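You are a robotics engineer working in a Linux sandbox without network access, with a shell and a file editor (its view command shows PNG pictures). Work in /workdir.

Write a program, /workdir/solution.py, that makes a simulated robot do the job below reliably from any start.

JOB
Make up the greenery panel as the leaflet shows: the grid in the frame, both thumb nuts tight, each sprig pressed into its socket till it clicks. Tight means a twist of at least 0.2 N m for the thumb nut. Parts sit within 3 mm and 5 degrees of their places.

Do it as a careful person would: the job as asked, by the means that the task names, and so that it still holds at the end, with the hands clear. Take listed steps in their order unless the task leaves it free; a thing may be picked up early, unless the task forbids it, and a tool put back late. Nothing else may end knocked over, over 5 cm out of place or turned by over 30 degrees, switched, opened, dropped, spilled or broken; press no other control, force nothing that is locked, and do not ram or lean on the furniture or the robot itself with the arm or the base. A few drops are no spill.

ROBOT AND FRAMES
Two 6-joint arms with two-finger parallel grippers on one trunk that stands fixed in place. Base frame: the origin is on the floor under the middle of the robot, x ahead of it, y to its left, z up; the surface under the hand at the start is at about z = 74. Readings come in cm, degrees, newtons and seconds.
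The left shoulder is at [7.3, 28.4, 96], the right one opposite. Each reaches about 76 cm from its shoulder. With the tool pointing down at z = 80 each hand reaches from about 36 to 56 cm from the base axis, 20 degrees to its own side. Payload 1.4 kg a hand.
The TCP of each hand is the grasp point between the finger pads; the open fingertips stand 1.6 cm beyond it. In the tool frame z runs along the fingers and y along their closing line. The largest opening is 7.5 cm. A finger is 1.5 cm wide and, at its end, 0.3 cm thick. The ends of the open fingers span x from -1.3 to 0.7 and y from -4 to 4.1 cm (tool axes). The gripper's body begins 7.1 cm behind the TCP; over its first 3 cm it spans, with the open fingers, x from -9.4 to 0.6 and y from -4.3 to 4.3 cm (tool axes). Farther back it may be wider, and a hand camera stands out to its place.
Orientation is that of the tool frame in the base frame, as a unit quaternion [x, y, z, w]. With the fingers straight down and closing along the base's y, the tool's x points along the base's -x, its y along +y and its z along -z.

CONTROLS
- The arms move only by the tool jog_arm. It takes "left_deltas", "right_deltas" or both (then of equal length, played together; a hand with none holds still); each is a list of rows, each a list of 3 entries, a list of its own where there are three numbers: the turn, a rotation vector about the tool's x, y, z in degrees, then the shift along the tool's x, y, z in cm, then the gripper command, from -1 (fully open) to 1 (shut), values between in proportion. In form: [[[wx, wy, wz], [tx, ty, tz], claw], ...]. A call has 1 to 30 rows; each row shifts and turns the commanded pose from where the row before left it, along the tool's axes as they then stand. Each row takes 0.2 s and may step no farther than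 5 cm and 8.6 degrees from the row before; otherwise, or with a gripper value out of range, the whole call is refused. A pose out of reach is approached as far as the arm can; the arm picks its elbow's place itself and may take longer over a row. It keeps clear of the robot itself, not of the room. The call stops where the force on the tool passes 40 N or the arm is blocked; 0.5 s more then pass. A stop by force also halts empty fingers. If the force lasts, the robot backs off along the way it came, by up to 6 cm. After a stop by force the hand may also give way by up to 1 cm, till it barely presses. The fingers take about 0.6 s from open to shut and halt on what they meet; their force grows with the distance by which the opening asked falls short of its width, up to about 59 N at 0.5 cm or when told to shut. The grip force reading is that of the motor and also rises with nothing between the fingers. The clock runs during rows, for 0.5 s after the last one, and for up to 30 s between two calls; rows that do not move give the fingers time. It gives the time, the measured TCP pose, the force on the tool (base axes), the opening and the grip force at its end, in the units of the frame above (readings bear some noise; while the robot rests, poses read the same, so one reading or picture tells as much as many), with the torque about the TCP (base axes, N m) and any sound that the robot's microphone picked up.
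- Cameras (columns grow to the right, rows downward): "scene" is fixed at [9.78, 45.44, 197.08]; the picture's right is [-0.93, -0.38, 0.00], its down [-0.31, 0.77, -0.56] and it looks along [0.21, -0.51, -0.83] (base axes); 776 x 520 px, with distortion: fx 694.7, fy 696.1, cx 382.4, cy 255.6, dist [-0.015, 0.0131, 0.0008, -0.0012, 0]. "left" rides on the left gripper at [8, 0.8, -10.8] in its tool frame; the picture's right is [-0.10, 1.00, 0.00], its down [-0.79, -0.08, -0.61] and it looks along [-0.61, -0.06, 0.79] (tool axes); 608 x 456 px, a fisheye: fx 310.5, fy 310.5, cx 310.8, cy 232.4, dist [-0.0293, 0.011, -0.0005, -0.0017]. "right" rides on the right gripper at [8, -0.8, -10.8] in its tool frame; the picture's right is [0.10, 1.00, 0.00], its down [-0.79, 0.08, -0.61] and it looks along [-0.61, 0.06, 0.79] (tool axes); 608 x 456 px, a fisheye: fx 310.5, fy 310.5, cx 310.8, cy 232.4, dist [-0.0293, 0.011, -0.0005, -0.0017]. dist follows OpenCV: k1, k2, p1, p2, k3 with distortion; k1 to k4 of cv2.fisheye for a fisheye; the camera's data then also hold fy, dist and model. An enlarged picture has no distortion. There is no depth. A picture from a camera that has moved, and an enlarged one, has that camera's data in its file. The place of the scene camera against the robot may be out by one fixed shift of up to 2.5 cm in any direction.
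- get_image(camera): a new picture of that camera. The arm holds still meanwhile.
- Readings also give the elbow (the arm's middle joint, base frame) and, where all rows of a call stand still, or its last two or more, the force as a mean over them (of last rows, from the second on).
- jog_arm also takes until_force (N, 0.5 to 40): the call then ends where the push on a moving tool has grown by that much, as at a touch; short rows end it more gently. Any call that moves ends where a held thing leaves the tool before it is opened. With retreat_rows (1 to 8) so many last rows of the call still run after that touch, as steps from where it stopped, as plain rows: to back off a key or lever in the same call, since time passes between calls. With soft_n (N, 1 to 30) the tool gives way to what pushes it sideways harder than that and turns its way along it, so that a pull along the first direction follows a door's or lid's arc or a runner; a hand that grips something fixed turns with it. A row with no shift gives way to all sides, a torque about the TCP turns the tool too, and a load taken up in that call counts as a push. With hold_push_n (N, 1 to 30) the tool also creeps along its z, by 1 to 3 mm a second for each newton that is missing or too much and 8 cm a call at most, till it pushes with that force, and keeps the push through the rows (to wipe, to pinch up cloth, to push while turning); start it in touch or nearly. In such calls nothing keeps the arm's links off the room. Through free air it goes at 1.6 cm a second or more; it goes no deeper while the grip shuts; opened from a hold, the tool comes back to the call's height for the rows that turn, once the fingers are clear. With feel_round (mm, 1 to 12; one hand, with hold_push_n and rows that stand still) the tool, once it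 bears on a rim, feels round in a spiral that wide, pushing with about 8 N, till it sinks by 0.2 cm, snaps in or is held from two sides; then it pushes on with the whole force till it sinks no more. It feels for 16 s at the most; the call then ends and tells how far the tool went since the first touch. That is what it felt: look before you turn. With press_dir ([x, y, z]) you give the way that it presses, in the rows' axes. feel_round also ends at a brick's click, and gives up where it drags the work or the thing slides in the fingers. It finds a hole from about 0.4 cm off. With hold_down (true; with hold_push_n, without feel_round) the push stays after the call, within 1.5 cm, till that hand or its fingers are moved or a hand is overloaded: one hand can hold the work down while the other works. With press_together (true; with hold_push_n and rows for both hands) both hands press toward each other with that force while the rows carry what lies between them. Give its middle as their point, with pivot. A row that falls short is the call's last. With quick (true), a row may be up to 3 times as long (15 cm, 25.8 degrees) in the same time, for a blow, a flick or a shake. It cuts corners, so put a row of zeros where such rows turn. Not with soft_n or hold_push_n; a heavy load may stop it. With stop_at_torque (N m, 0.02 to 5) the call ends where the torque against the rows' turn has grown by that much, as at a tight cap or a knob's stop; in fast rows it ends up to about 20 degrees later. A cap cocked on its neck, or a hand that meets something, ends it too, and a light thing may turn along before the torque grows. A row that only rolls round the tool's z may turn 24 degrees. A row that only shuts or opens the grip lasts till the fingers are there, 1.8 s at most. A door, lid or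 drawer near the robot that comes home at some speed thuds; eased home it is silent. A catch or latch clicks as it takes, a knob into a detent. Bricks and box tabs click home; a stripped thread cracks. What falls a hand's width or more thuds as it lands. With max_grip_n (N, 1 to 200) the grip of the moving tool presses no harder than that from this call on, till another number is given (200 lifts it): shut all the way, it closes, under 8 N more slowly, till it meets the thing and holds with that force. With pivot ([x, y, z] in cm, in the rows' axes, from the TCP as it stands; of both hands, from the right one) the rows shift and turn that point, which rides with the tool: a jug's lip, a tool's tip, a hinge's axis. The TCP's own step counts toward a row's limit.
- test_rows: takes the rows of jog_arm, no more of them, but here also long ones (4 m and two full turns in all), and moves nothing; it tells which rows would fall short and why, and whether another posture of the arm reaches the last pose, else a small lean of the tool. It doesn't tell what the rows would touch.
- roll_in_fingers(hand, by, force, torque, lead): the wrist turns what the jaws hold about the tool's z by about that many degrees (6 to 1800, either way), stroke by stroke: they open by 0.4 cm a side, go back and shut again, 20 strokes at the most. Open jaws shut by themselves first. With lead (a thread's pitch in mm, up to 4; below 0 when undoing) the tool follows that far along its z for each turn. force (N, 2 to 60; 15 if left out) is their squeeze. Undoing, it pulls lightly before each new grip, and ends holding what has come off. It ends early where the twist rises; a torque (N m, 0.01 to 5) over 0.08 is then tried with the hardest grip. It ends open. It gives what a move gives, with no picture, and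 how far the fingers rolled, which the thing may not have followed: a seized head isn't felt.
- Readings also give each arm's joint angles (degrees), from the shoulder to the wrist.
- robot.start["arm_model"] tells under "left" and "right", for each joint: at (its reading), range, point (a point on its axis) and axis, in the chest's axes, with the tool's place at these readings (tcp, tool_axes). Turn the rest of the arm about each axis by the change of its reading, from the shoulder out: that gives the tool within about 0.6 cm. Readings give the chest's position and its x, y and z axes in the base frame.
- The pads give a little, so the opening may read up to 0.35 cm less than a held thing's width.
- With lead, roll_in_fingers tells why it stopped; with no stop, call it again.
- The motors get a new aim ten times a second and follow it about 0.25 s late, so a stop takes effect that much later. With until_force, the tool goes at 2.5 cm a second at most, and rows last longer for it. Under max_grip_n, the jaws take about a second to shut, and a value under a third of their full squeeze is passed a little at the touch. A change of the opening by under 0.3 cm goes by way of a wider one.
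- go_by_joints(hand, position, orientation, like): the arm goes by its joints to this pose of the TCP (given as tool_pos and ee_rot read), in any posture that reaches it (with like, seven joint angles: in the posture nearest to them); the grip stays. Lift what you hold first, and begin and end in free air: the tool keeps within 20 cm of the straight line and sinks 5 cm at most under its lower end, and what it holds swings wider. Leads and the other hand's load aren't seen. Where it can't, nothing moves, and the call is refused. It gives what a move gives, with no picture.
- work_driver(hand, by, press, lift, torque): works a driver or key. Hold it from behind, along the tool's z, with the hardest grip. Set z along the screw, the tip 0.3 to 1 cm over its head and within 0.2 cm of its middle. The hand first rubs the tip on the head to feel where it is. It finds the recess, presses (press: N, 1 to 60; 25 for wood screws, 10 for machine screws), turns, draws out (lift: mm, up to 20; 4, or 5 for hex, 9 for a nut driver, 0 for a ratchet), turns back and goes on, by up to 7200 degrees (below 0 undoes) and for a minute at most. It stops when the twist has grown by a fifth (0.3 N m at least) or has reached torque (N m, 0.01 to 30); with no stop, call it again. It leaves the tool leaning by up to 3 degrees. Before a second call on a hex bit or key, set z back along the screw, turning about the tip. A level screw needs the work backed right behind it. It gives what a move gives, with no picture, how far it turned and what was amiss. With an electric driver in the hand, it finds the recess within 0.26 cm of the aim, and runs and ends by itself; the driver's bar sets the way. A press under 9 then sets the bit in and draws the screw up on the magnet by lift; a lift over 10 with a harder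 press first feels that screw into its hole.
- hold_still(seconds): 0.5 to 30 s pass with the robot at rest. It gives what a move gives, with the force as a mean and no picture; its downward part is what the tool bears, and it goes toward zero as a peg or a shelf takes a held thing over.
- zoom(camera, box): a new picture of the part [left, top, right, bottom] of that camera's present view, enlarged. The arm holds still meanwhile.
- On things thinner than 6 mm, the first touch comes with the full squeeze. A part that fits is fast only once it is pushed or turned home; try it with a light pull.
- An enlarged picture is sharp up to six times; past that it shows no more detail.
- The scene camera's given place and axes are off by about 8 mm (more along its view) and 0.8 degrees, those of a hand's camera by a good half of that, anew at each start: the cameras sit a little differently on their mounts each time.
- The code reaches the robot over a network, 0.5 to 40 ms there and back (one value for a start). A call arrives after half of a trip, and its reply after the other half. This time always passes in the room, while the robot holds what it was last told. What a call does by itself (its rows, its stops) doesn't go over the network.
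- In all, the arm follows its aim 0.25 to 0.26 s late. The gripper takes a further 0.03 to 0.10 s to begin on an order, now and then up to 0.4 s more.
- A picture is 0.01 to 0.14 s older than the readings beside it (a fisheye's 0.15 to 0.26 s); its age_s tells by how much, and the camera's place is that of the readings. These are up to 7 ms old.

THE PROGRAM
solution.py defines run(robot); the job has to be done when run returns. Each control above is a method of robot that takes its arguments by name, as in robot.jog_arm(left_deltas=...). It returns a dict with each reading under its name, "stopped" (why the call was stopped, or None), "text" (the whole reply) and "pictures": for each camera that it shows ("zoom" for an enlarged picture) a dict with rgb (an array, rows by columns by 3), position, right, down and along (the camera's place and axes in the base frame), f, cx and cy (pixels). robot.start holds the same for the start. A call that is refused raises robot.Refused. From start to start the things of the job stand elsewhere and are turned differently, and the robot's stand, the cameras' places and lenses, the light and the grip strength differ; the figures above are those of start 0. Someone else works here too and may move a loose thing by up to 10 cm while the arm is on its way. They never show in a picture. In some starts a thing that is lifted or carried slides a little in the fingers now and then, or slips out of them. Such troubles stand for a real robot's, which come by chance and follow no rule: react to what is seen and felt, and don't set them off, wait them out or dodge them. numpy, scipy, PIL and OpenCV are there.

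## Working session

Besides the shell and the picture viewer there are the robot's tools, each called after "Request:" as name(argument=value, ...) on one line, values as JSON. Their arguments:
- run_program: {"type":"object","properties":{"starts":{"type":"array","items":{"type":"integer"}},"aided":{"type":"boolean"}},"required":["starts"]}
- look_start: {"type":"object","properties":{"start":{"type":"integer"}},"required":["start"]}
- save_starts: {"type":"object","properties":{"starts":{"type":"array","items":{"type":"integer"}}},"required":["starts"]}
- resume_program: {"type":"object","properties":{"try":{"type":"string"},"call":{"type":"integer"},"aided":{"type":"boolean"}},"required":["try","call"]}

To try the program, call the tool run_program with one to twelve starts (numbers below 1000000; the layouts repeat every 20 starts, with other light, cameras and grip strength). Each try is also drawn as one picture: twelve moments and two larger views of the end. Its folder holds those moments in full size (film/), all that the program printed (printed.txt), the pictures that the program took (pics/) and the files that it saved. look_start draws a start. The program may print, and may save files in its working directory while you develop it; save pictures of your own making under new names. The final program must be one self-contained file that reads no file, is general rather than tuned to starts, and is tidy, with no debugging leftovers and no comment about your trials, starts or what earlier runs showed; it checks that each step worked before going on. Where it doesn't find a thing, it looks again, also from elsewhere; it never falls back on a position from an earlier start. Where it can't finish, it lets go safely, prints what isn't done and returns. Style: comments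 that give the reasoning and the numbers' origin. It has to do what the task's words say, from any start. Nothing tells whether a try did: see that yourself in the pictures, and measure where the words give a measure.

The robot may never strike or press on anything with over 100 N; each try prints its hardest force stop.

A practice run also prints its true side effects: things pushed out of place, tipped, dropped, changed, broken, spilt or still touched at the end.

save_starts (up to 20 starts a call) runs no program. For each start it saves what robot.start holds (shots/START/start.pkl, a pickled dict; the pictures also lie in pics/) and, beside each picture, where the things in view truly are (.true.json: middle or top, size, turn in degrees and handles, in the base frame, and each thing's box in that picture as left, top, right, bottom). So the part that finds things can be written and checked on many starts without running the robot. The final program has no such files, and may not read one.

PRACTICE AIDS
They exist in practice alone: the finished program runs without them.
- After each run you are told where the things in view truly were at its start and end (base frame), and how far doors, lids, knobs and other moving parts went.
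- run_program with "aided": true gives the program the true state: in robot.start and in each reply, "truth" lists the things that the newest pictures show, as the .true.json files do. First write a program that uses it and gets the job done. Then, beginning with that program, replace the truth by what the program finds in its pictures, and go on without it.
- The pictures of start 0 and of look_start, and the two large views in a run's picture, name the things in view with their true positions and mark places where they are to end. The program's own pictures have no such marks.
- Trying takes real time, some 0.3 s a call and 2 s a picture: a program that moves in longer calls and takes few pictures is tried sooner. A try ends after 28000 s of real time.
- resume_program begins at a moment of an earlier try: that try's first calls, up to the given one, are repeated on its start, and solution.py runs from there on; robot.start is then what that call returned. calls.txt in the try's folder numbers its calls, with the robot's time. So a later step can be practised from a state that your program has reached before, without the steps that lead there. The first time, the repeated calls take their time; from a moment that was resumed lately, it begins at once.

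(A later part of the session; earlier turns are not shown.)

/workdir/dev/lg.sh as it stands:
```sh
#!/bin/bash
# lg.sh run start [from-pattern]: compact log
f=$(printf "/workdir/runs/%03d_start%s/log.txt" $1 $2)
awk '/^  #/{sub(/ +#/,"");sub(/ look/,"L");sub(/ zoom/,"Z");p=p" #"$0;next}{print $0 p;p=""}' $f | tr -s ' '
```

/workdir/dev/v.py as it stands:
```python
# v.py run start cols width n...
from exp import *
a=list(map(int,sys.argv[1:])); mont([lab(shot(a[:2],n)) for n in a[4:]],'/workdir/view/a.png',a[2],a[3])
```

```bash
cd /workdir; cat src/90_job.py
```

```text
# ---------------------------------------------------------------------------
# The job
# ---------------------------------------------------------------------------

GRID_MANNER = Manner(PINCH, 3.0, 4.0, (0,), range(0, 50, 10), 0)
GRID_POINTS = lattice(np.linspace(-12.7, 12.7, 9), np.linspace(-8, 8, 6), [0])
TIGHT = 0.38                           # N m: the 0.2 asked, and what friction may add to the reading


def pinch(heading, lean, foot):
    """Poses in which the fingertips hold an upright round thing and end level with its point foot."""
    R = hand_axes(heading, lean)
    drop = np.maximum(0.7 * sind(lean), -0.45 * sind(lean)) + 0.6 * cosd(lean)
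    return pose(R, foot + np.multiply.outer(drop, UP) - R @ PINCH)


class Job(Handler):
    def __init__(self, robot):
        super().__init__(robot)
        self.studied, self.nuts, self.due = set(), {}, {}
        self.layer = None          # the arm that is calibrated on the frame and lays the grid
        self.mishaps = (Trouble, robot.Refused, ValueError)     # the last from a fit with nothing to go by

    def steps(self):
        """The leaflet's steps in their order."""
        yield "finding the parts", self.survey
        yield "the grid in the frame", self.seat_grid
        for number in range(NUT.count):
            yield f"{NUT.name} {number + 1}", partial(self.fasten, number)
        for kind in PLANTING:
            for number in range(kind.count):
                yield f"{kind.name} {number + 1}", partial(self.plant, kind, number)
        yield "the last check", self.look_over

    def do(self):
        steps = list(self.steps())
        while steps and self.attempt(*steps[0], 6):
            del steps[0]
            checkpoint(self, len(steps))
        if self.busy:
            self.attempt("drawing back", partial(self.rest, self.busy), 3)
        print("Not done: " + ", ".join(name for name, _ in steps) if steps else "The panel is made up.")

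    def attempt(self, name, step, times):
        for _ in range(times):
            try:
                log('==', name, self.arms[0].reply['time_s'], self.arms[1].reply['time_s'])
                step()
                return True
            except self.mishaps as trouble:
                print(f"{name}: {trouble}")
                log('TROUBLE', trouble)
                self.let_go()
                self.doubt_grid()
        return False

    def let_go(self):
        """Empty the hand safely after a step has gone wrong."""
        arm, thing = self.busy, self.held
        if thing:
            thing.fitted |= arm.clicked
        for _ in range(2):
            with suppress(*self.mishaps):
                if self.held and not thing.fitted:
                    self.check_grip()
                    self.lay_down()
        if arm and arm.claw == 1:
            with suppress(*self.mishaps):
                if arm.gap > 0.5:      # there is no better place for it than right below
                    arm.lower(raised(arm.T, TABLE + 2 - arm.T[2, 3]), 6)
            with suppress(*self.mishaps):
                self.release(arm, manner(thing.kind) if thing else GRID_MANNER._replace(opening=max(arm.gap + 1.2, 3)))
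            if thing:
                self.lost, thing.axis = thing, UP
                thing.centre[2] = TABLE + thing.kind.height + thing.fitted * (FRAME_FLOOR + SOCKET_TOP - STEM_LENGTH)

    # -- The grid -----------------------------------------------------------

    def plan_grid(self, grid):
        """The arm, its pose on one of the grid's sockets, and the grid's pose in the frame."""
        index, heading, lean = lattice(range(len(SOCKETS)), HEADINGS, GRID_MANNER.leans).T
        sockets = SOCKETS[index.astype(int)]
        poses = pinch(heading, lean, np.column_stack([sockets, np.full(len(index), BAR + 0.2)]))
        # Best is a grip at the middle, where the grid hangs level, with an eye to either side of the camera.
        awkward = lean / 15 + norm(sockets) / 2 + np.abs(cosd(heading))
        plans = []
        for arm, turn in itertools.product(self.arms, (0, 180)):
            seat = flat_pose(0, 0, turn, FRAME_FLOOR)
            cost = awkward + sum(self.cost(arm, T @ poses, GRID_MANNER.opening) for T in (grid, self.frame.T @ seat))
            plans.append((cost.min() + 2 * (arm is not self.layer), arm, poses[cost.argmin()], seat))
        cost, *plan = min(plans, key=lambda plan: plan[0])
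        if np.isinf(cost):
            raise Trouble("the grid is out of reach")
        return plan

    def locate_grid(self, arm, near):
        """The grid's pose, looked for near a pose and then everywhere."""
        for look in (lambda: self.views(arm, near[:3, 3], 27, 2), self.look_round):
            for pic in look():
                fit = seek_panel(pic, Grid, [near] + [match_from_above(pic, Grid, TABLE + z) for z in (0, FRAME_RIM)])
                if fit:
                    return fit.T
        raise Trouble("the grid is nowhere to be seen")

    def is_seated(self, grid):
        """Both eyes are round their studs and down on the back board; on a stud's top one is 1.8 cm higher."""
        eyes = np.abs(apply(inv(self.frame.T) @ grid, [[STUD_X, 0, 0], [-STUD_X, 0, 0]]))
        log('eyes', eyes.ravel())
        return bool(np.all(np.abs(eyes - [STUD_X, 0, FRAME_FLOOR]) < [0.7, 0.7, 0.45]))

    def seat_grid(self):
        for _ in range(4):
            self.loose_grid = self.locate_grid(self.layer or self.plan_grid(self.loose_grid)[0], self.loose_grid)
            if self.is_seated(self.loose_grid):
                self.grid = Panel(Grid, self.loose_grid, TABLE + FRAME_FLOOR)
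                return
            arm, grip, seat = self.plan_grid(self.loose_grid)
            if arm is not self.layer:
                self.calibrate(self.views(arm, self.frame.T[:3, 3], 27, 4), self.frame)
                self.layer = arm
            if self.take_grid(arm, grip):
                self.lay_grid(arm, inv(grip), seat)
        raise Trouble("the grid does not go down over the studs")

    def take_grid(self, arm, grip):
        arm.set_gap(GRID_MANNER.opening)
        self.travel(arm, raised(self.loose_grid @ grip, 5))
        for height in (1.8, 0):
            fit = fit_panel(arm.look(), Grid, self.loose_grid)
            if not fit:
                return False
            self.loose_grid = fit.T
            arm.settle(raised(fit.T @ grip, height))
        arm.shut(200)
        if arm.gap < SOCKET_RADIUS:
            raise Trouble("the fingers missed the grid")
        arm.move_by(3 * UP, 0.7)
        arm.pause()
        return True

    def lay_grid(self, arm, in_hand, seat):
        """Carry the held grid to the frame and lower its eyes over the studs."""

        def held(pics):
            fit = fit_near(pics, Grid, arm.T @ in_hand, (4, 4), 0.5, 0.5, (1.0, 0.6, 0.35, 0.2, 0.12))
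            log('held', fit.count, fit.support, fit.x)
            if arm.gap < SOCKET_RADIUS or fit.support < 0.35:
                raise Trouble("the grid slipped in the fingers")
            return inv(arm.T) @ fit.T

        in_hand, frame = held([arm.look()]), self.frame.T
        try:
            self.draw_out(arm, apply(arm.T @ in_hand, GRID_POINTS))
            self.travel(arm, raised(frame @ seat @ inv(in_hand), 3.2), apply(in_hand, GRID_POINTS))
            for attempt in range(8):
                zooms = [arm.zoom(apply(frame, [x, 0, STUD_TOP]), 3) for x in (STUD_X, -STUD_X)]
                in_hand = held([arm.look(), *zooms])
                # Two lines of sight fix the studs' place; their direction is known from the whole frame.
                fit = fit_near(zooms, Studs, self.frame.T, (0, 0.1), 0.3, 0, (0.7, 0.4, 0.2, 0.1))
                log('studs', fit.count, fit.support, fit.x)
                if fit.support > 0.3:
                    frame = fit.T
                home = frame @ seat @ inv(in_hand)
                arm.settle(raised(home, STUD_TOP - FRAME_FLOOR + 0.3), 0.06, 0.25)
                log('settled', rotvec((arm.T @ inv(home))[:3, :3]), (arm.T - home)[:3, 3])
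                # Every other look only brings the eyes close over the studs.
                if attempt % 2 and arm.feel_down(raised(home, -0.2)) < 0.6:
                    break
        finally:
            self.loose_grid = arm.T @ in_hand
        log('left', (arm.T - home)[:3, 3], arm.value('wrist_force'), arm.reply['stopped'])
        self.release(arm, GRID_MANNER)

    def draw_out(self, arm, points):
        """Bring the held grid out from under the robot's base plate, by the shortest way that leaves it room."""
        if self.room.top(points).max() >= PLATE_TOP:
            ways = lattice(range(-14, 15), range(-14, 15), [0])
            moved = points + ways[:, None]
            clash = np.maximum(self.skyline(moved, 0.5) - moved[..., 2], 0).max(1).reshape(29, 29)
            arm.move_by(ways[np.argmin(5 * ndimage.maximum_filter(clash, 3).ravel() + norm(ways))])

    def study(self, arm):
        """Calibrate an arm on the seated grid before it first works there."""
        if arm in self.studied:
            return
        grid = self.grid
        grid.shape = PlantedGrid([apply(inv(grid.T), sprig.centre) for sprig in self.planted])
        pics = list(self.views(arm, grid.T[:3, 3], 24, 4, (0, 15, 30)))
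        if self.planted and not self.studied:     # a pull on a sprig can leave the frame perched on one of its stops
            fit = fit_near(pics, grid.shape, grid.T, (3, 3), 2, 2, (1.5, 1.0, 0.6, 0.35, 0.2))
            log('perch', fit.support, fit.x)
            if fit.support > Grid.least_support and fit.x[5] > 0.35:
                grid.rest = grid.rest @ inv(grid.T) @ fit.T
        self.calibrate(pics, grid)
        for sprig in self.planted if pics else ():     # a head in its place scores 0.5 or more, a bare socket about 0
            if head_scores(pics, sprig.kind, sprig.centre[None], self.twins(sprig))[0] < 0.3:
                log('MISSING', sprig.kind.name, sprig.centre)
                self.lost, sprig.fitted = sprig, False
        self.sockets = [(apply(grid.T, [*xy, SOCKET_TOP - 0.6]), SOCKET_RADIUS + 0.1) for xy in SOCKETS]
        self.studied.add(arm)

    def nearness(self, point):
        """How near a point of the grid, as it was seated, is to the right arm's side, where most parts lie."""
        return -norm(apply(self.loose_grid, point) - shoulder("right"))

    def doubt_grid(self):
        """Have the seated grid measured anew: the frame has a little play between its stops."""
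        if self.studied:
            self.grid, self.studied = Panel(Grid, self.grid.T, TABLE + FRAME_FLOOR), set()

    def on_grid(self, arm, zoom, point):
        """Where a point of the seated grid lies, as the hand's camera sees it now."""
        fit = fit_near([arm.look(), zoom], Grid, self.grid.T, (0.15, 0.3), 0.2, 0.06, (0.5, 0.3, 0.2, 0.12))
        log(' grid', fit.count, fit.support, fit.x)
        return apply(fit.T, point)

    # -- The nuts -----------------------------------------------------------

    def fasten(self, number):
        """Fit a nut. The stud farther from the parts gets the first choice of nuts."""
        x = sorted((STUD_X, -STUD_X), key=lambda x: self.nearness([x, 0, 0]))[number]
        if x not in self.nuts:
            self.nuts[x] = self.set_nut(x)
        self.tighten(x)
        self.doubt_grid()

    def set_nut(self, x):
        """Put a nut on a stud, where it sinks by 0.38 cm before its thread begins."""
        top = [x, 0, STUD_TOP - FRAME_FLOOR]
        self.fetch(NUT, apply(self.grid.T, top))
        arm, nut = self.busy, self.held

        def find_stud(zoom, _):
            return pinpoint(zoom, Stud, self.on_grid(arm, zoom, top), 0.15, (0.3, 0.15, 0.1))

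        stud = self.mate(apply(self.grid.T, top), find_stud, 0.24)
        if not self.is_mated(stud) or self.held_foot()[2] < stud[2] - 0.75:
            arm.move_by(2 * UP, 0.5)
            raise Trouble("the nut went down beside its stud")
        # Its thread is started while it is still pressed on; a loose nut is easily wiped off.
        turns = pose(about(2, np.arange(-8, -130, -8)), self.held_foot()) @ shift(-self.held_foot()) @ arm.T
        free = np.cumprod(self.cost(arm, turns, NUT_MANNER.opening) < 2.5).sum()
        arm.follow([arm.T, *turns[:free]], 4.5, 8.5)
        log('started', free, arm.value('wrist_force'), self.held_foot() - stud)
        self.release(arm, NUT_MANNER._replace(hover=0))
        nut.fitted, nut.axis, nut.centre = True, UP, stud + (EYE_TOP + NUT.height - top[2]) * UP
        return nut

    def stroke(self, arm, nut):
        """The hand poses of the longest clockwise stroke round a nut.

        At a lean of 12 degrees the wrist stays nearly over the nut; more lean reaches farther.
        """
        offset, strokes = nut.centre - shoulder(arm.hand), [(-np.inf, [])]
        headings = atan2d(offset[1], offset[0]) + np.arange(104, -105, -8)
        for lean in (12, 0, 20, 28, 36):
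            poses = pinch(headings, np.full(len(headings), lean), nut.centre - 0.4 * UP)
            runs, count = ndimage.label(self.cost(arm, raised(poses, 1), NUT_MANNER.opening, nut) < 2.5)
            strokes += [(np.sum(runs == run) - abs(lean - 12) / 4, poses[runs == run]) for run in range(1, count + 1)]
        return max(strokes, key=lambda stroke: stroke[0])[1]

    def tighten(self, x):
        """Run the nut down stroke by stroke (6.3 turns), then twist it tight in small steps."""
        nut = self.nuts[x]
        arm = max(self.arms, key=lambda arm: len(self.stroke(arm, nut)) * (1.5 if arm is self.busy else 1))
        self.study(arm)
        stroke = self.stroke(arm, nut)
        if len(stroke) < 6:
            raise Trouble("there is no room to turn the nut")
        log('stroke', len(stroke), stroke[0][:3, 2])

        def grip_afresh(force):
            arm.set_gap(NUT_MANNER.opening)
            arm.follow(stroke[norm((stroke - arm.T)[:, :3, 1]).argmin()::-1], 4.5, 8.5)
            arm.settle(stroke[0], 0.2)
            arm.shut(force)
            if arm.gap < NUT.radius:
                self.nuts.pop(x).fitted = False
                raise Trouble("the nut is not on its stud")

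        if norm(arm.T[:3, 3] - nut.centre) > 2.5:
            self.travel(arm, raised(stroke[0], 2.5))
        turned = 0
        while turned < 4500:
            grip_afresh(30)
            # The hand sinks with the nut, and at first presses it into its thread.
            sinking = np.linspace(0, 0.1, len(stroke) - 1) + 0.15 * (turned < 360)
            arm.follow(raised(stroke[1:], -sinking[:, None]), 4.5, 8.5, stop_at_torque=0.25)
            turned += 8 * (len(stroke) - 1)
            log(' turned', turned, arm.value('wrist_force'), arm.value('moment')[2], arm.gap, bool(arm.reply['stopped']))
            if arm.reply["stopped"] or turned > 2600:
                grip_afresh(200)
                if self.twist(arm, nut):
                    break
        else:
            raise Trouble("the nut does not get tight")
        self.release(arm, NUT_MANNER)
        if turned < 2000 and not self.is_down(arm, x):
            raise Trouble("the nut is not down on the grid")

    def is_down(self, arm, x):
        """Whether a nut is seen to lie on its eye; at the start of its thread it is 0.63 cm higher."""
        zoom = arm.zoom(self.nuts[x].centre, 4)
        seat = shift(self.on_grid(arm, zoom, [x, 0, EYE_TOP + NUT.height]))
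        fit = fit_near([zoom], Nut, seat, (1, 0), 0.01, 0.5, (0.6, 0.3, 0.2))
        log('nut', fit.support, fit.x)
        return fit.support > 0.35 and fit.x[5] < 0.45

    @staticmethod
    def twist(arm, nut):
        """Turn by 2 degrees at a time; True once the nut has twice in a row stood up to TIGHT."""
        step = pose(about(2, -2), nut.centre) @ shift(-nut.centre)
        torques = [0]
        for _ in range(18):
            arm.move(step @ arm.T)
            torques.append(arm.value("moment")[2])
            if min(torques[-2:]) > TIGHT:
                break
        log('twist', torques)
        return min(torques[-2:]) > TIGHT

    # -- The sprigs ---------------------------------------------------------

    def plant(self, kind, number):
        """Fit a sprig. The sockets farthest from the parts come first, so that none is later in the hand's way."""
        self.due[sorted(((*xy, SOCKET_TOP) for xy in PLANTING[kind]), key=self.nearness)[number]] = kind
        self.make_good()

    def look_over(self):
        """See that every sprig is still in its socket, and fit again any that is not."""
        self.doubt_grid()
        self.study(self.busy or self.layer)
        self.make_good()

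    def make_good(self):
        """End with a sprig fast in each socket that is due so far."""
        for _ in range(3):
            for arm in self.arms:
                for place in arm.pops:
                    self.secure(arm, place)
                    arm.pops = [other for other in arm.pops if other is not place]
            for top in self.due:
                if not self.sprig_in(top):
                    self.fill(top, self.due[top])
            if all(map(self.sprig_in, self.due)) and not any(arm.pops for arm in self.arms):
                return
        raise Trouble("a sprig keeps coming loose")

    def sprig_in(self, top):
        socket = apply(self.grid.T, top)
        return next((thing for thing in self.things if thing.fitted and norm((thing.centre - socket)[:2]) < 2), None)

    def secure(self, arm, place):
        """Find the sprig whose catch let go near a place: it has left its socket, or it clicks when pressed."""
        tops = sorted(filter(self.sprig_in, self.due), key=lambda top: norm(apply(self.grid.T, top) - place))
        self.doubt_grid()
        self.study(arm)
        for top in tops[:4] if all(map(self.sprig_in, tops)) else ():
            sprig, socket = self.sprig_in(top), apply(self.grid.T, top)
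            plan = self.plan(sprig, socket)
            log('SECURE', sprig.kind.name, sprig.centre, plan.cost)
            sprig.fitted = self.take(plan) and self.is_mated(socket)
            was_loose = not sprig.fitted or self.press(plan.arm, socket)
            log('SECURED', sprig.fitted, was_loose)
            if self.held:
                self.release(plan.arm, SPRIG_MANNER)
            if was_loose:
                self.lost = sprig
                break
        self.doubt_grid()

    def fill(self, top, kind):
        self.fetch(kind, apply(self.grid.T, top))
        arm = self.busy

        def find_socket(zoom, near):
            return pinpoint(zoom, Socket, near, 0.25, (0.5, 0.3, 0.15, 0.1))

        for _ in range(2):         # it may have gone down beside the socket
            if self.press(arm, self.mate(apply(self.grid.T, top), find_socket, 0.5)):
                self.held.fitted = True
                self.release(arm, SPRIG_MANNER._replace(opening=5.2))
                return
            arm.move_by(3.5 * UP, 0.5)
        raise Trouble(f"the {kind.name} does not click")

    def press(self, arm, socket):
        """Press the held sprig home; True if it has clicked, which takes about 7 N, more if the stem rubs."""
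        for last in (False, True):
            home = self.upright(arm.T[:3, :3], [*self.held_foot()[:2], socket[2] - STEM_LENGTH])
            way_back = arm.ease_down(raised(home, -0.6), 18)
            log(' press', (arm.T - home)[:3, 3], rotvec((inv(home) @ arm.T)[:3, :3]), int(lean_of(home)), arm.value('wrist_force'), arm.clicked, len(way_back))
            beside = arm.T[2, 3] < home[2, 3] - 0.42      # the hand's give at 18 N accounts for 0.3 cm
            arm.jog(way_back[:-3])
            if arm.clicked or beside or last:
                break
            arm.set_gap(arm.gap + 0.6)     # it leans in the socket, and rights itself when it is let go
            arm.shut(SQUEEZE)
            log(' RIGHTED', arm.clicked)
            self.check_grip()
        return arm.clicked


def run(robot):
    Job(robot).do()
```

```bash
cd /workdir; dev/lg.sh 45 125 | sed -n 1,110p | cut -c1-200
```

```text
== finding the parts 0.0 0.0
heads thumb nut [0.93 0.93 0.51 0.5 ] #3L #6L #9L #12L #15L #18L #21L #24L #27L #30L #33L #36L #39L #42L
heads white sprig [0.95 0.51 0.5 ]
heads yellow sprig [0.97 0.96 0.94 0.91 0.52 0.51]
heads purple sprig [0.99 0.99 0.54 0.53]
heads boxwood sprig [0.99 0.99 0.95 0.93]
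checkpoint 15 call 42
== the grid in the frame 19.9 40.8
eyes [30.01 14.78 0.05 29.5 7.65 0.16] #46L
study 0.93 [ 0. -0.01 0.02 0.39 -0.13 0.05] #49L
study 0.72 [-0.26 -0.02 0.14 0.13 0.04 0.02] #52L
study 0.81 [ 0.17 -0.61 -0.11 -0.05 -0.13 0.01] #56L
study 0.89 [ 0.34 0.24 -0.11 -0.26 0.11 -0.06] #60L
held 433 0.87 [-0.15 0.11 0.13 -0.01 0.02 0.13] #64L #66L #71L
held 426 0.72 [-0.04 -0.02 -0. -0. 0. -0. ] #74Z #75Z #76L
studs 67 0.6 [ 0. 0. 0. -0.04 0.01 0. ]
settled [ 0.04 -0.06 -0.08] [-0. -0.04 2.09]
held 410 0.69 [ 0.04 0. -0.01 -0.01 -0. 0. ] #81Z #82Z #83L
studs 101 0.9 [ 0. 0. 0. -0.07 -0.08 0. ]
settled [ 0.03 -0.02 -0.09] [0.02 0.04 2.09]
left [ 0.11 0.07 -0.02] [-1.8, -1.4, 2.8] stopped in row 1 (right hand): the force on the tool changed by as much as was asked; the commanded pose now lies on the row's line, as far along as the tool 
eyes [11.23 0.09 0.92 11.21 0.07 0.93] #91L
checkpoint 14 call 91
== thumb nut 1 19.9 131.3
study 0.68 [ 0.27 0.05 -0.01 -0.04 -0. 0. ] #94L #97L #101L #104L
study 0.69 [-0.23 0.19 -0.05 -0. -0.07 -0.05]
study 0.67 [ 0.13 -0.21 -0.04 0.04 0.04 -0.07]
study 0.71 [-0.16 -0.03 0.35 0.22 0.05 0.01]
located thumb nut [ 26. -12.83 75.55] [0. 0. 1.] 0.94 #107L #108Z #111L #112Z
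plan 0.0 right [ 0.21 -0. 0.98]
take 0.98 [-0.03 0.06 -0.08] #116Z
take 0.94 [-0.04 -0.01 -0.07] #119Z
gap 2.4 [ 0.18 -0.1 0.88]
 inhand 52 0.93 [-0. -0.93 0. -0.06 0.01 -0.01] #122Z
 STOP 123 stopped in row 9 (right hand): the held thing left the tool; the commanded pose is now the measured one
TROUBLE what the right hand held has slipped out
== thumb nut 1 19.9 183.8
study 0.68 [ 0.06 0.37 0.18 -0.12 0.04 0.25] #131L #134L #137L #140L
study 0.69 [ 0. -0.13 -0.39 -0.08 0.05 -0.06]
study 0.73 [ 0.04 0.02 -0.06 -0.09 0.02 0.12]
study 0.66 [-0. 0.06 -0.03 -0.09 0.04 -0.05]
MOVED [30.93 -8.46 75.4 ] [ 26.43 -12.96 75.4 ] #143L #144Z #147L #148Z
plan 0.33 left [ 0.21 -0. 0.98]
located thumb nut [ 26.31 -13.46 75.32] [ 0.24 -0.83 0.5 ] 0.83 #151L #152Z #156L #157Z #160L #161Z #164L #165Z
plan 4.8 right [-0.41 -0. 0.91]
study 0.66 [ 0.03 -0.18 -0.03 0.19 -0.05 -0.01] #172L #175L #178L #181L
study 0.65 [ 0.03 0.34 -0.02 -0.14 -0.01 0. ]
study 0.7 [ 0.01 -0.03 0.28 0.22 0.04 0.05]
study 0.69 [-0.09 0.27 0.24 0.15 -0.01 -0.01]
located thumb nut [ 26.37 -13.2 75.29] [ 0.28 -0.84 0.47] 0.87 #184L #185Z #189L #190Z #193L #194Z #197L #198Z
plan 4.45 right [-0.41 -0. 0.91]
take 0.69 [ 0.13 -0.11 -0.01] #202Z
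take 0.57 [-0.05 -0.05 -0.11] #204Z
gap 2.26 [0.05 0.1 0.89]
 inhand 37 0.71 [-0.07 -2.39 0. -0.08 0.01 -0.06] #212Z
 inhand 40 0.69 [-0.04 -5.14 0. 0.01 -0.07 -0.16]
 inhand 42 0.74 [ 0.03 -18.86 0. 0.04 -0.07 -0.16]
 inhand 19 0.37 [ 0. 3.75 0. -0.31 0.05 0.14]
 inhand 19 0.33 [-0.01 -6.66 0. -0.21 0.05 -0.02]
 inhand 19 0.39 [-0.05 2.75 0. 0. -0.01 0.18]
 inhand 20 0.41 [ 0.01 -9.98 0. 0.07 0. 0.09]
 inhand 21 0.44 [0.01 8.1 0. 0.18 0.03 0. ]
 inhand 20 0.34 [ 0. 17.84 0. -0.12 0.04 0.04]
 inhand 29 0.54 [-0. 9.43 0. -0.24 0.05 0.2 ]
 inhand 28 0.56 [ 0. -2.95 0. -0.27 0.04 0.23]
 inhand 45 0.83 [-0.03 16.94 0. -0.11 0.01 -0.21]
 inhand 48 0.81 [ 0.04 3.09 0. -0.08 0. -0.23]
 inhand 40 0.71 [-0.09 -2.9 0. -0.04 0. -0.12]
 inhand 35 0.83 [ -0.08 -15.35 0. -0.07 0.02 -0.05]
 inhand 25 0.6 [ 0.01 -19.42 0. -0.01 0.02 -0.05]
 inhand 25 0.44 [-0.02 -8.93 0. -0.28 0.07 0.09]
 inhand 21 0.35 [ -0.04 -15.89 0. -0.17 0.05 -0.18]
 inhand 20 0.4 [-0.03 -7.53 0. -0.37 0.05 -0.22]
 inhand 19 0.4 [-0. 7.47 0. -0.35 0.03 -0.18]
 inhand 7 0.11 [-0. 5.18 0. -0.12 0.03 -0.15]
 inhand 18 0.31 [-0. 4.18 0. -0.14 0.04 0.03]
 inhand 19 0.37 [ 0. -5.39 0. -0.22 0.02 0.15]
 inhand 46 0.81 [-0.21 19.28 0. -0.14 -0.05 -0.15]
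 inhand 46 0.79 [-0. 5.91 0. -0.08 -0.07 -0.19]
 OTHER 45 0.83 10.67
 inhand 49 0.83 [ 0.05 0.88 0. 0.02 -0. -0.03] #215Z
 grid 352 0.62 [ 0. 0.06 -0.08 -0.02 -0.03 0.03] #216L
 stud 15 0.36 [-0.07 -0.01 0. ]
 sunk [0.1 0.03 0.14] [-1.9, 3.7, 7.3]
 felt [ 0.03 -0.01 0.12] [-1.7, -2.7, 3.6]
 RIM 0.14
 inhand 47 0.81 [-0. -0.45 0. 0.05 -0.01 -0.07] #229Z
 grid 347 0.64 [ 0.02 0.06 -0.12 0.01 -0.06 0.09] #230L
 stud 0 0.0 [0. 0. 0.]
 sunk [ 0.07 -0.05 -0.08] [-1.1, 4.3, 6.5]
 felt [ 0.65 -0.06 -0.71] [-0.2, -0.1, 0.1]
TROUBLE the nut went down beside its stud
lay 3.51 [35.55 9.16 75.58] [-0.32 0.12 0.94]
FELT [-0.12 -0.05 0.06] [1.0, 0.5, 0.2] False
== thumb nut 1 257.1 393.2
study 0.64 [ 0. -0.08 0.13 0.11 -0.03 0.04] #264L #267L #270L #273L
study 0.65 [-0.02 0.11 -0.14 -0.2 -0.02 0.05]
study 0.68 [-0.17 0. 0.04 0.08 0.01 0.04]
study 0.69 [ 0.2 -0.09 -0.03 0.02 0.11 -0.05]
located thumb nut [24.26 3.12 75.41] [0. 0. 1.] 0.94 #276L #277Z #281L #282Z
plan 0.04 right [ 0.21 -0. 0.98]
take 0.98 [-0.1 -0. -0.03] #286Z
take 0.95 [-0.03 0.02 -0.02] #288Z
gap 2.26 [0.16 0.06 0.8 ]
 inhand 51 0.93 [ 0.02 -0.75 0. -0.02 0.02 -0.05] #293Z
 inhand 50 0.91 [ 0.05 0.09 0. 0.01 -0. -0.01] #296Z
 grid 206 0.61 [ 0.01 0.02 0.01 -0.02 0.01 -0.03] #297L
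 stud 42 1.0 [-0.06 -0.04 -0. ]
 sunk [-0.04 0.02 -0.6 ] [1.4, 1.8, 12.9]
started 0 [1.4, 0.6, 12.2] [-0.08 -0.02 -0.61]
```

```bash
cd /workdir; grep -n -B22 -A3 "not on its stud" runs/045_start134/log.txt | cut -c1-220; echo ------; grep -n -B22 -A3 "not on its stud" runs/045_start135/log.txt | cut -c1-260; cd dev; cat t34.py | head -40
```

```text
193- inhand 27 0.66 [ 0.01 12.86  0.   -0.06 -0.01 -0.28]
194- inhand 29 0.69 [-0.03 11.62  0.   -0.23  0.01  0.22]
195- inhand 36 0.88 [-0.06  1.88  0.   -0.22  0.01  0.27]
196- inhand 43 0.74 [-0.01 -6.39  0.   -0.06 -0.01  0.18]
197- inhand 35 0.71 [ -0.06 -18.38   0.    -0.06   0.     0.22]
198- inhand 15 0.35 [ 0.01 -3.62  0.    0.1   0.03  0.08]
199- inhand 22 0.38 [-0.01 -1.32  0.   -0.2   0.01  0.19]
200- inhand 18 0.3 [ -0.01 -12.98   0.    -0.12  -0.01   0.06]
201- inhand 20 0.4 [ 0.02 -7.28  0.   -0.33 -0.   -0.14]
202- inhand 14 0.28 [ 0.01  3.18  0.   -0.28 -0.01 -0.05]
203- inhand 18 0.29 [-0.    7.86  0.    0.1   0.03 -0.06]
204- inhand 17 0.28 [-0.   -5.01  0.    0.1   0.02 -0.03]
205- inhand 15 0.37 [ 0.    5.52  0.   -0.07  0.01 -0.2 ]
206- OTHER 36 0.88 14.12
207-  #348 zoom
208- inhand 36 0.88 [-0.07 -0.76  0.   -0.03  0.01  0.05]
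209-  #349 look
210- grid 68 0.4 [ 0.01  0.04  0.19 -0.11  0.12  0.03]
211- stud 0 0.0 [0. 0. 0.]
212- sunk [ 0.05 -0.14 -0.39] [2.1, 2.2, 7.2]
213-started 0 [1.3, 1.2, 6.6] [ 0.08 -0.12 -0.39]
214-stroke 27 [-0.1   0.18 -0.98]
215:TROUBLE the nut is not on its stud
216-== thumb nut 2 434.5 600.6
217-  #377 look
218-  #381 look
------
321- inhand 27 0.51 [-0.05 12.89  0.   -0.06 -0.    0.11]
322- inhand 37 0.73 [ 0.   -3.59  0.   -0.06 -0.    0.08]
323- inhand 40 0.77 [ -0.01 -17.09   0.    -0.1    0.     0.17]
324- inhand 25 0.39 [ 0.01 -7.58  0.   -0.06 -0.01  0.03]
325- inhand 10 0.2 [-0.01  7.24  0.    0.16 -0.01  0.08]
326- inhand 7 0.16 [0.   0.34 0.   0.12 0.   0.07]
327- inhand 6 0.14 [-0.    0.97  0.    0.11 -0.    0.05]
328- inhand 12 0.2 [0.06 4.35 0.   0.21 0.   0.19]
329- inhand 8 0.19 [-0.02  0.3   0.    0.13  0.02  0.09]
330- inhand 10 0.21 [-0.03  6.66  0.    0.13  0.02  0.01]
331- inhand 13 0.26 [-0.   -5.65  0.    0.11  0.01  0.11]
332- inhand 13 0.19 [ 0.02  8.12  0.    0.31 -0.    0.22]
333- inhand 16 0.31 [ 0.01 -5.34  0.    0.35  0.    0.18]
334- OTHER 40 0.77 0.08
335-  #499 look
336- grid 201 0.53 [ 0.15  0.02  0.05 -0.16 -0.15 -0.05]
337- stud 42 1.0 [ 0.02 -0.02  0.01]
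338- sunk [ 0.3  -0.09 -0.07] [-2.6, 1.3, 7.5]
339- felt [-0.06  0.27 -0.58] [4.2, -2.5, 0.9]
340-started 0 [3.9, -2.5, 0.9] [ 0.04  0.2  -0.5 ]
341-  NOTE 510 right hand out of reach, approached as far as the arm can: row 1 (row 1: the arm can't take that pose from this posture; short by 0.0 cm and 4.0 degrees)
342-stroke 27 [ 0.01  0.21 -0.98]
343:TROUBLE the nut is not on its stud
344-== thumb nut 2 355.7 865.9
345-  #520 look
346-  #524 look
from exp import *
import collections
rows=[];cnt=collections.Counter()
for run in all_runs(34):
    L=logs(run).splitlines(); step='';z=None;k=0
    for i,l in enumerate(L):
        if l.startswith('=='): step=l; k=0
        m=re.match(r'  #(\d+) zoom',l)
        if m: z=int(m[1])
        m=re.match(r' sunk \[(.*?)\]',l)
        if m:
            nut='nut' in step; s=vec(m[1]); nxt=[x for x in L[i+1:i+6] if not x.startswith('  ')]+['','']
            f=vec(re.match(r' felt \[(.*?)\]',nxt[0])[1]) if nxt[0].startswith(' felt') else None
            rim=f is not None and nxt[1].startswith(' RIM')
            res='rim' if rim else 'felt' if f is not None else 'ok'
            cnt[nut,min(k,2),res]+=1
            if nut and k==0:
                p=shot(run,z); d=unit((apply(p.arm.T@p.H,ZERO)-p.T[:3,3])*[1,1,0]); c=np.cross(UP,d)
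                e=s if f is None else f
                rows.append((run,z,res,p.arm.hand,e@d,e@c,s[2],p.arm.gap,lean_of(p.arm.T)))
                if res!='ok': print(run,z,res,p.arm.hand,f'along {e@d:.2f} across {e@c:.2f} h {s[2]:.2f} gap {p.arm.gap} lean {lean_of(p.arm.T):.0f}')
            k+=1
for k in sorted(cnt): print(k,cnt[k])
a=np.array([r[4:] for r in rows if r[2]=='ok']); print(a.mean(0),a.std(0))
pickle.dump(rows,open('/tmp/t34.pkl','wb'))
```

```bash
cd /workdir/dev; sed -i 's/all_runs(34)/all_runs(45)/' t34.py; python3 t34.py; grep -h "^started" ../runs/04[345]_*/log.txt | awk '{print $2}' | sort -n | uniq -c; grep -n "zoom\|look" ../runs/045_start134/log.txt | sed -n '/#33/,/#38/p' | head; python3 v.py 45 134 3 500 348 349 377 && cp ../view/a.png ../view/b.png;  python3 v.py 45 135 3 500 498 499 520
```

```text
(45, 124) 126 felt left along -0.20 across 0.04 h -0.03 gap 2.26 lean 11
(45, 125) 215 rim right along 0.01 across 0.03 h 0.14 gap 2.26 lean -37
(45, 130) 395 felt right along -0.20 across -0.27 h 0.15 gap 2.36 lean -38
(45, 132) 184 rim right along 0.05 across 0.13 h -0.05 gap 2.24 lean -40
(45, 132) 490 rim right along 0.03 across -0.00 h -0.18 gap 2.38 lean 12
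(45, 134) 482 felt left along 0.02 across -0.26 h -0.11 gap 2.26 lean 49
(45, 135) 498 felt right along -0.22 across 0.17 h -0.07 gap 2.26 lean 55
(False, 0, 'ok') 11
(True, 0, 'felt') 4
(True, 0, 'ok') 16
(True, 0, 'rim') 3
(True, 1, 'felt') 3
[ 0.04  0.02 -0.5   2.33 13.6 ] [ 0.07  0.05  0.06  0.06 24.06]
     19 0
      3 1
      7 2
      2 3
      3 7
      1 8
      4 9
      1 10
      1 11
      2 12
      7 13
      4 14
      1 15
      2 16
12:  #33 look
13:  #36 look
14:  #39 look
15:  #42 look
23:  #45 look
25:  #48 look
27:  #51 look
29:  #54 look
31:  #57 look
33:  #61 look
```

View /workdir/view/b.png

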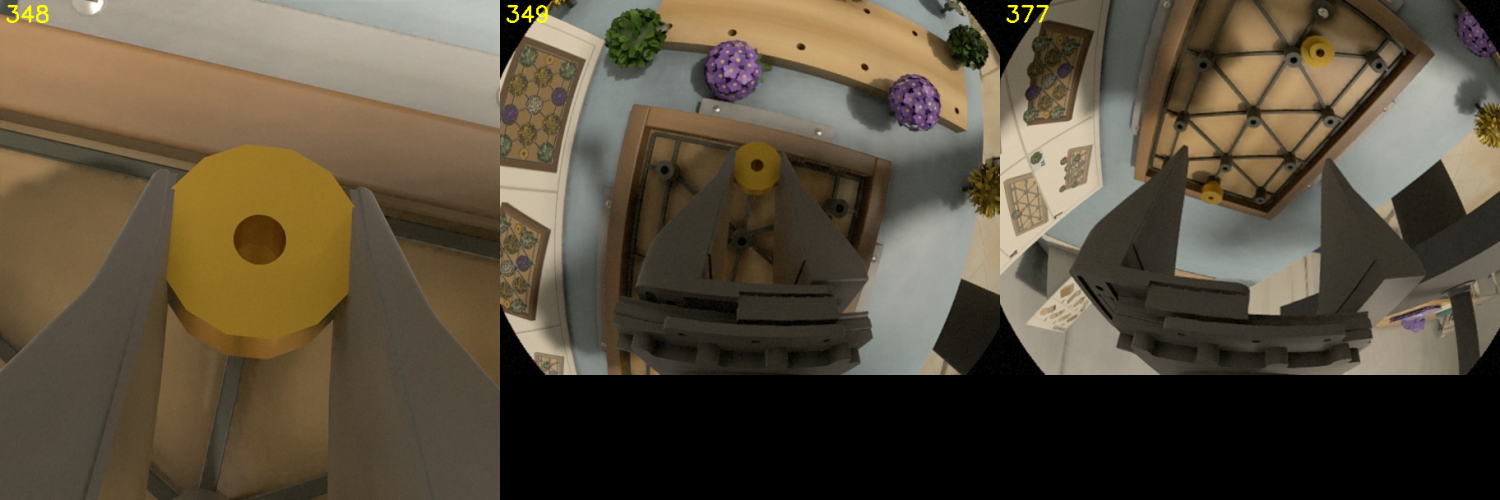

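View /workdir/view/a.png

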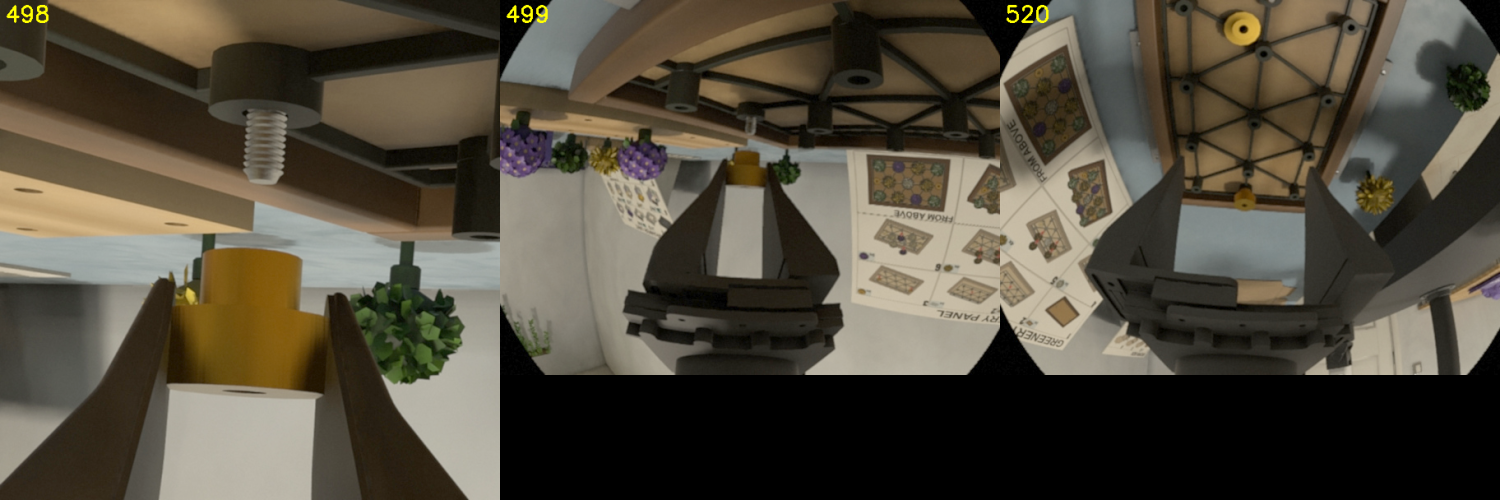

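```bash
cd /workdir; sed -n 60,266p src/60_arm.py
```

```text
# ---------------------------------------------------------------------------
# Moving an arm
# ---------------------------------------------------------------------------

FULL_GAP = 7.5


class Arm:
    """One arm with its camera. Poses given to it and read from T are true ones, not readings."""

    def __init__(self, robot, hand):
        self.robot, self.hand = robot, hand
        self.errors = ArmErrors(hand)
        self.lens = Picture(robot.start["pictures"][hand], None)
        self.tint = table_colour(self.lens.rgb)
        self.claw = -1.0
        self.clicked = False       # whether a socket's catch has taken since the hand last took a thing
        self.pops = []             # where the hand was when a catch let go
        self.read(robot.start)

    def read(self, reply):
        self.reply = reply
        self.reading = pose(Rotation.from_quat(self.value("ee_rot")).as_matrix(), self.value("tool_pos"))
        self.q = inverse(self.hand, self.reading)     # finer than the rounded joint angles
        self.gap = self.value("finger_gap")
        return self.listen(reply)

    def listen(self, reply):
        for sound in re.findall("snap|pop", "".join(re.findall("heard.*", reply["text"]))):
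            self.clicked, here = sound == "snap", self.T[:3, 3]
            self.pops = [place for place in self.pops if norm(place - here) > 2] + [here] * (sound == "pop")
        return reply

    def value(self, name):
        return self.reply[f"{self.hand}_{name}"]

    @property
    def T(self):
        return self.errors.tool(self.q)

    def jog(self, steps, **options):
        """Play (turn, shift) rows, 30 to a call, until they end or a call is stopped or falls short."""
        rows = [[list(map(float, turn)), list(map(float, move)), self.claw] for turn, move in steps]
        for first in range(0, len(rows), 30):
            self.read(self.robot.jog_arm(**{f"{self.hand}_deltas": rows[first:first + 30]}, **options))
            if "left the tool" in (self.reply["stopped"] or ""):
                raise Trouble(f"what the {self.hand} hand held has slipped out")
            if self.reply["stopped"] or "out of reach" in self.reply["text"]:
                break
        return self.reply

    def follow(self, path, stride=3.0, turn=8.0, **options):
        """Go through the poses in straight pieces, at most stride cm and turn degrees a row."""
        steps, here = [], self.reading
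        for there in self.errors.reading(np.array(path)):
            way, spin = there[:3, 3] - here[:3, 3], rotvec(here[:3, :3].T @ there[:3, :3])
            n = int(max(norm(way) / stride, norm(spin) / turn)) + 1
            steps += [(spin / n, way / n @ here[:3, :3] @ rot(spin * i / n)) for i in range(n)]
            here = there
        return self.jog(steps, **options)

    def move(self, T, stride=1.5, **options):
        return self.follow([T], stride, **options)

    def move_by(self, way, stride=1.5, **options):
        n = int(norm(way) / stride) + 1
        return self.jog([(ZERO, np.divide(way, n) @ self.T[:3, :3])] * n, **options)

    def settle(self, T, within=0.1, degrees=0.7):
        """Go to T; small corrections take out the 1 to 2 mm that friction leaves. False if something is in the way."""
        for _ in range(5):
            off = inv(self.T) @ T
            spin = rotvec(off[:3, :3])
            touching = norm(self.value("wrist_force")) > 14
            if norm((T - self.T)[:3, 3] * [1, 1, 0.5]) < within and norm(spin) < degrees or touching and self.is_at(T):
                break
            if norm(off[:3, 3]) > 0.4 or norm(spin) > 2:
                self.move(T, 0.7)
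            else:
                self.jog([(0.7 * spin, 0.7 * off[:3, 3])])
            if self.reply["stopped"] or not self.is_at(T):
                log('BLOCKED', (self.T - T)[:3, 3], self.value('wrist_force'))
                return False
        return True

    def feel_to(self, T):
        """Go slowly to T where the hand may meet something; whether it got there."""
        for _ in range(2):         # a brush that is over at once stops a call as well
            if not self.move(T, 0.2, until_force=10)["stopped"]:
                break
        log('FELT', (self.T - T)[:3, 3], self.value('wrist_force'), bool(self.reply['stopped']))
        return norm((self.T - T)[:3, 3]) < 0.45

    def lower(self, T, force):
        """Go straight down to the height of T or till it pushes with force; gives the height still left."""
        for _ in range(2):
            left = self.T[2, 3] - T[2, 3]
            if left > 0.05 and not self.move_by(-left * UP, 0.2, until_force=force)["stopped"]:
                break
        return self.T[2, 3] - T[2, 3]

    def feel_round(self, millimetres):
        """Press lightly downward and seek the way in."""
        self.jog([(ZERO, ZERO)] * 2, hold_push_n=4, feel_round=millimetres, press_dir=(-self.T[2, :3]).tolist())

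    def feel_down(self, T):
        """Lower toward T, feeling round if it bears too early; gives the height still left."""
        if self.lower(T, 5) > 0.6:
            self.feel_round(3)
        return self.T[2, 3] - T[2, 3]

    def ease_down(self, T, force):
        """Sink toward T in short steps, till it is there, pushes with force or clicks.

        A step into something adds up to 5 N, and at rest friction shows as up to 3 N. The hand
        gives way to what pushes it sideways harder than that. The wrist bends by some degrees
        under the push, which each step turns back: a sprig that leans does not click. All this
        takes the command centimetres from the hand, so the rows that lead back are given.
        """
        unloaded, way_back = np.clip(self.value("wrist_force")[2], -3, 3), []
        for _ in range(22):
            off, push = (T - self.T)[:3, 3], np.array(self.value("wrist_force"))
            if off[2] > -0.05 or self.clicked or way_back and push[2] - unloaded > force:
                break
            way = [*(0.6 * off + 0.02 * (push - np.clip(push, -3, 3)))[:2], -0.16]
            step = np.array([0.6 * rotvec((inv(self.T) @ T)[:3, :3]), way @ self.T[:3, :3]])
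            self.jog([step])
            way_back.insert(0, -step)
        return way_back

    def pause(self, rows=1):
        """Stand still; a hand camera's picture is up to 0.26 s old."""
        return self.jog([(ZERO, ZERO)] * rows)

    def set_gap(self, gap):
        self.claw = float(np.clip(1 - 2 * gap / FULL_GAP, -1, 1))
        for _ in range(3):
            if abs(self.gap - gap) > 0.15:
                self.pause()

    def shut(self, force):
        self.claw = 1.0
        return self.jog([(ZERO, ZERO)] * 2, max_grip_n=force)

    def look(self):
        reply = self.listen(self.robot.get_image(camera=self.hand))
        return Picture(reply["pictures"][self.hand], self.tint, self)

    def zoom(self, point, radius):
        """An enlarged picture of the room within radius of a point."""
        centre = apply(inv(self.T @ self.errors.mount()), point)
        uv = self.lens.pixels(centre + radius * np.array([[1, 0, 0], [-1, 0, 0], [0, 1, 0], [0, -1, 0]]))
        box = np.clip([uv.min(0), uv.max(0)], [[0, 0], [8, 8]], [self.lens.size - 8, self.lens.size])
        reply = self.listen(self.robot.zoom(camera=self.hand, box=box.ravel().tolist()))
        return Picture(reply["pictures"]["zoom"], self.tint, self)

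    def station(self, azimuth, radius, z, heading=0.0, lean=0.0):
        """A tool pose given round the shoulder; heading counts from the arm's own direction."""
        return pose(hand_axes(azimuth + heading, lean),
                    shoulder(self.hand) * [1, 1, 0] + [radius * cosd(azimuth), radius * sind(azimuth), z])

    def sweep(self, start, end):
        """Poses from start to end, about a row apart, with all joints turning and the height changing evenly."""
        ends, count = inverse(self.hand, self.errors.reading(np.array([start, end]))), 20
        for _ in range(2):
            path = self.errors.tool(np.linspace(*ends, count))
            path[:, 2, 3] = np.linspace(start[2, 3], end[2, 3], count)
            steps = inv(path[:-1]) @ path[1:]
            count = int(count * max(*norm(steps[:, :3, 3]) / 3.8, *norm(rotvec(steps[:, :3, :3])) / 8)) + 2
        outward = unit((path[:, :3, 3] - shoulder(self.hand)) * [1, 1, 0])
        for _ in range(4):
            path[:, :3, 3] += outward * np.maximum(1.5 - self.body_clearance(self.errors.reading(path)), 0)[:, None]
        return path

    def body_clearance(self, readings):
        """How far the camera is from where the robot stops it: 11 cm from the arm's foot and 2 cm from the plate."""
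        camera = (readings @ [9.0, 0, -12.8, 1])[..., :3]
        off_plate = camera - np.clip(camera, [*PLATE_LOW, 0], [*PLATE_HIGH, PLATE_TOP])
        return np.minimum(norm((camera - shoulder(self.hand))[..., :2]) - 11, norm(off_plate) - 2)

    def margin(self, poses):
        """The joints' least distance from their stops, in the poses and a little above them; 0 or less if barred."""
        readings = self.errors.reading(poses)
        margin = np.minimum(*(joint_margin(inverse(self.hand, raised(readings, z))) for z in (0, 3.5)))
        return margin * (self.body_clearance(readings) > 1.5)

    def is_at(self, T):
        off = inv(self.T) @ T
        return norm(off[:3, 3]) < 1.2 and norm(rotvec(off[:3, :3])) < 4

    def reachable(self, poses):
        """The poses, drawn in toward the shoulder and tilted as far as the joints' ranges demand."""
        inward = unit((shoulder(self.hand) - poses[:, :3, 3]) * [1, 1, 0])
        for _ in range(40):
            q = inverse(self.hand, self.errors.reading(poses))
            too_far = q[:, 2:3] < JOINT_LOW[2]
            if not too_far.any():
                break
            poses = shift(0.4 * too_far * inward) @ poses
        return self.errors.tool(np.clip(q, JOINT_LOW, JOINT_HIGH))

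    def shy(self):
        """Back away upward and toward the middle of the arm's reach: nothing stands there."""
        offset = (self.T[:3, 3] - shoulder(self.hand)) * [1, 1, 0]
        self.move_by(np.clip(32 - norm(offset), -4, 4) * unit(offset) + 3 * UP, 1.0)
```

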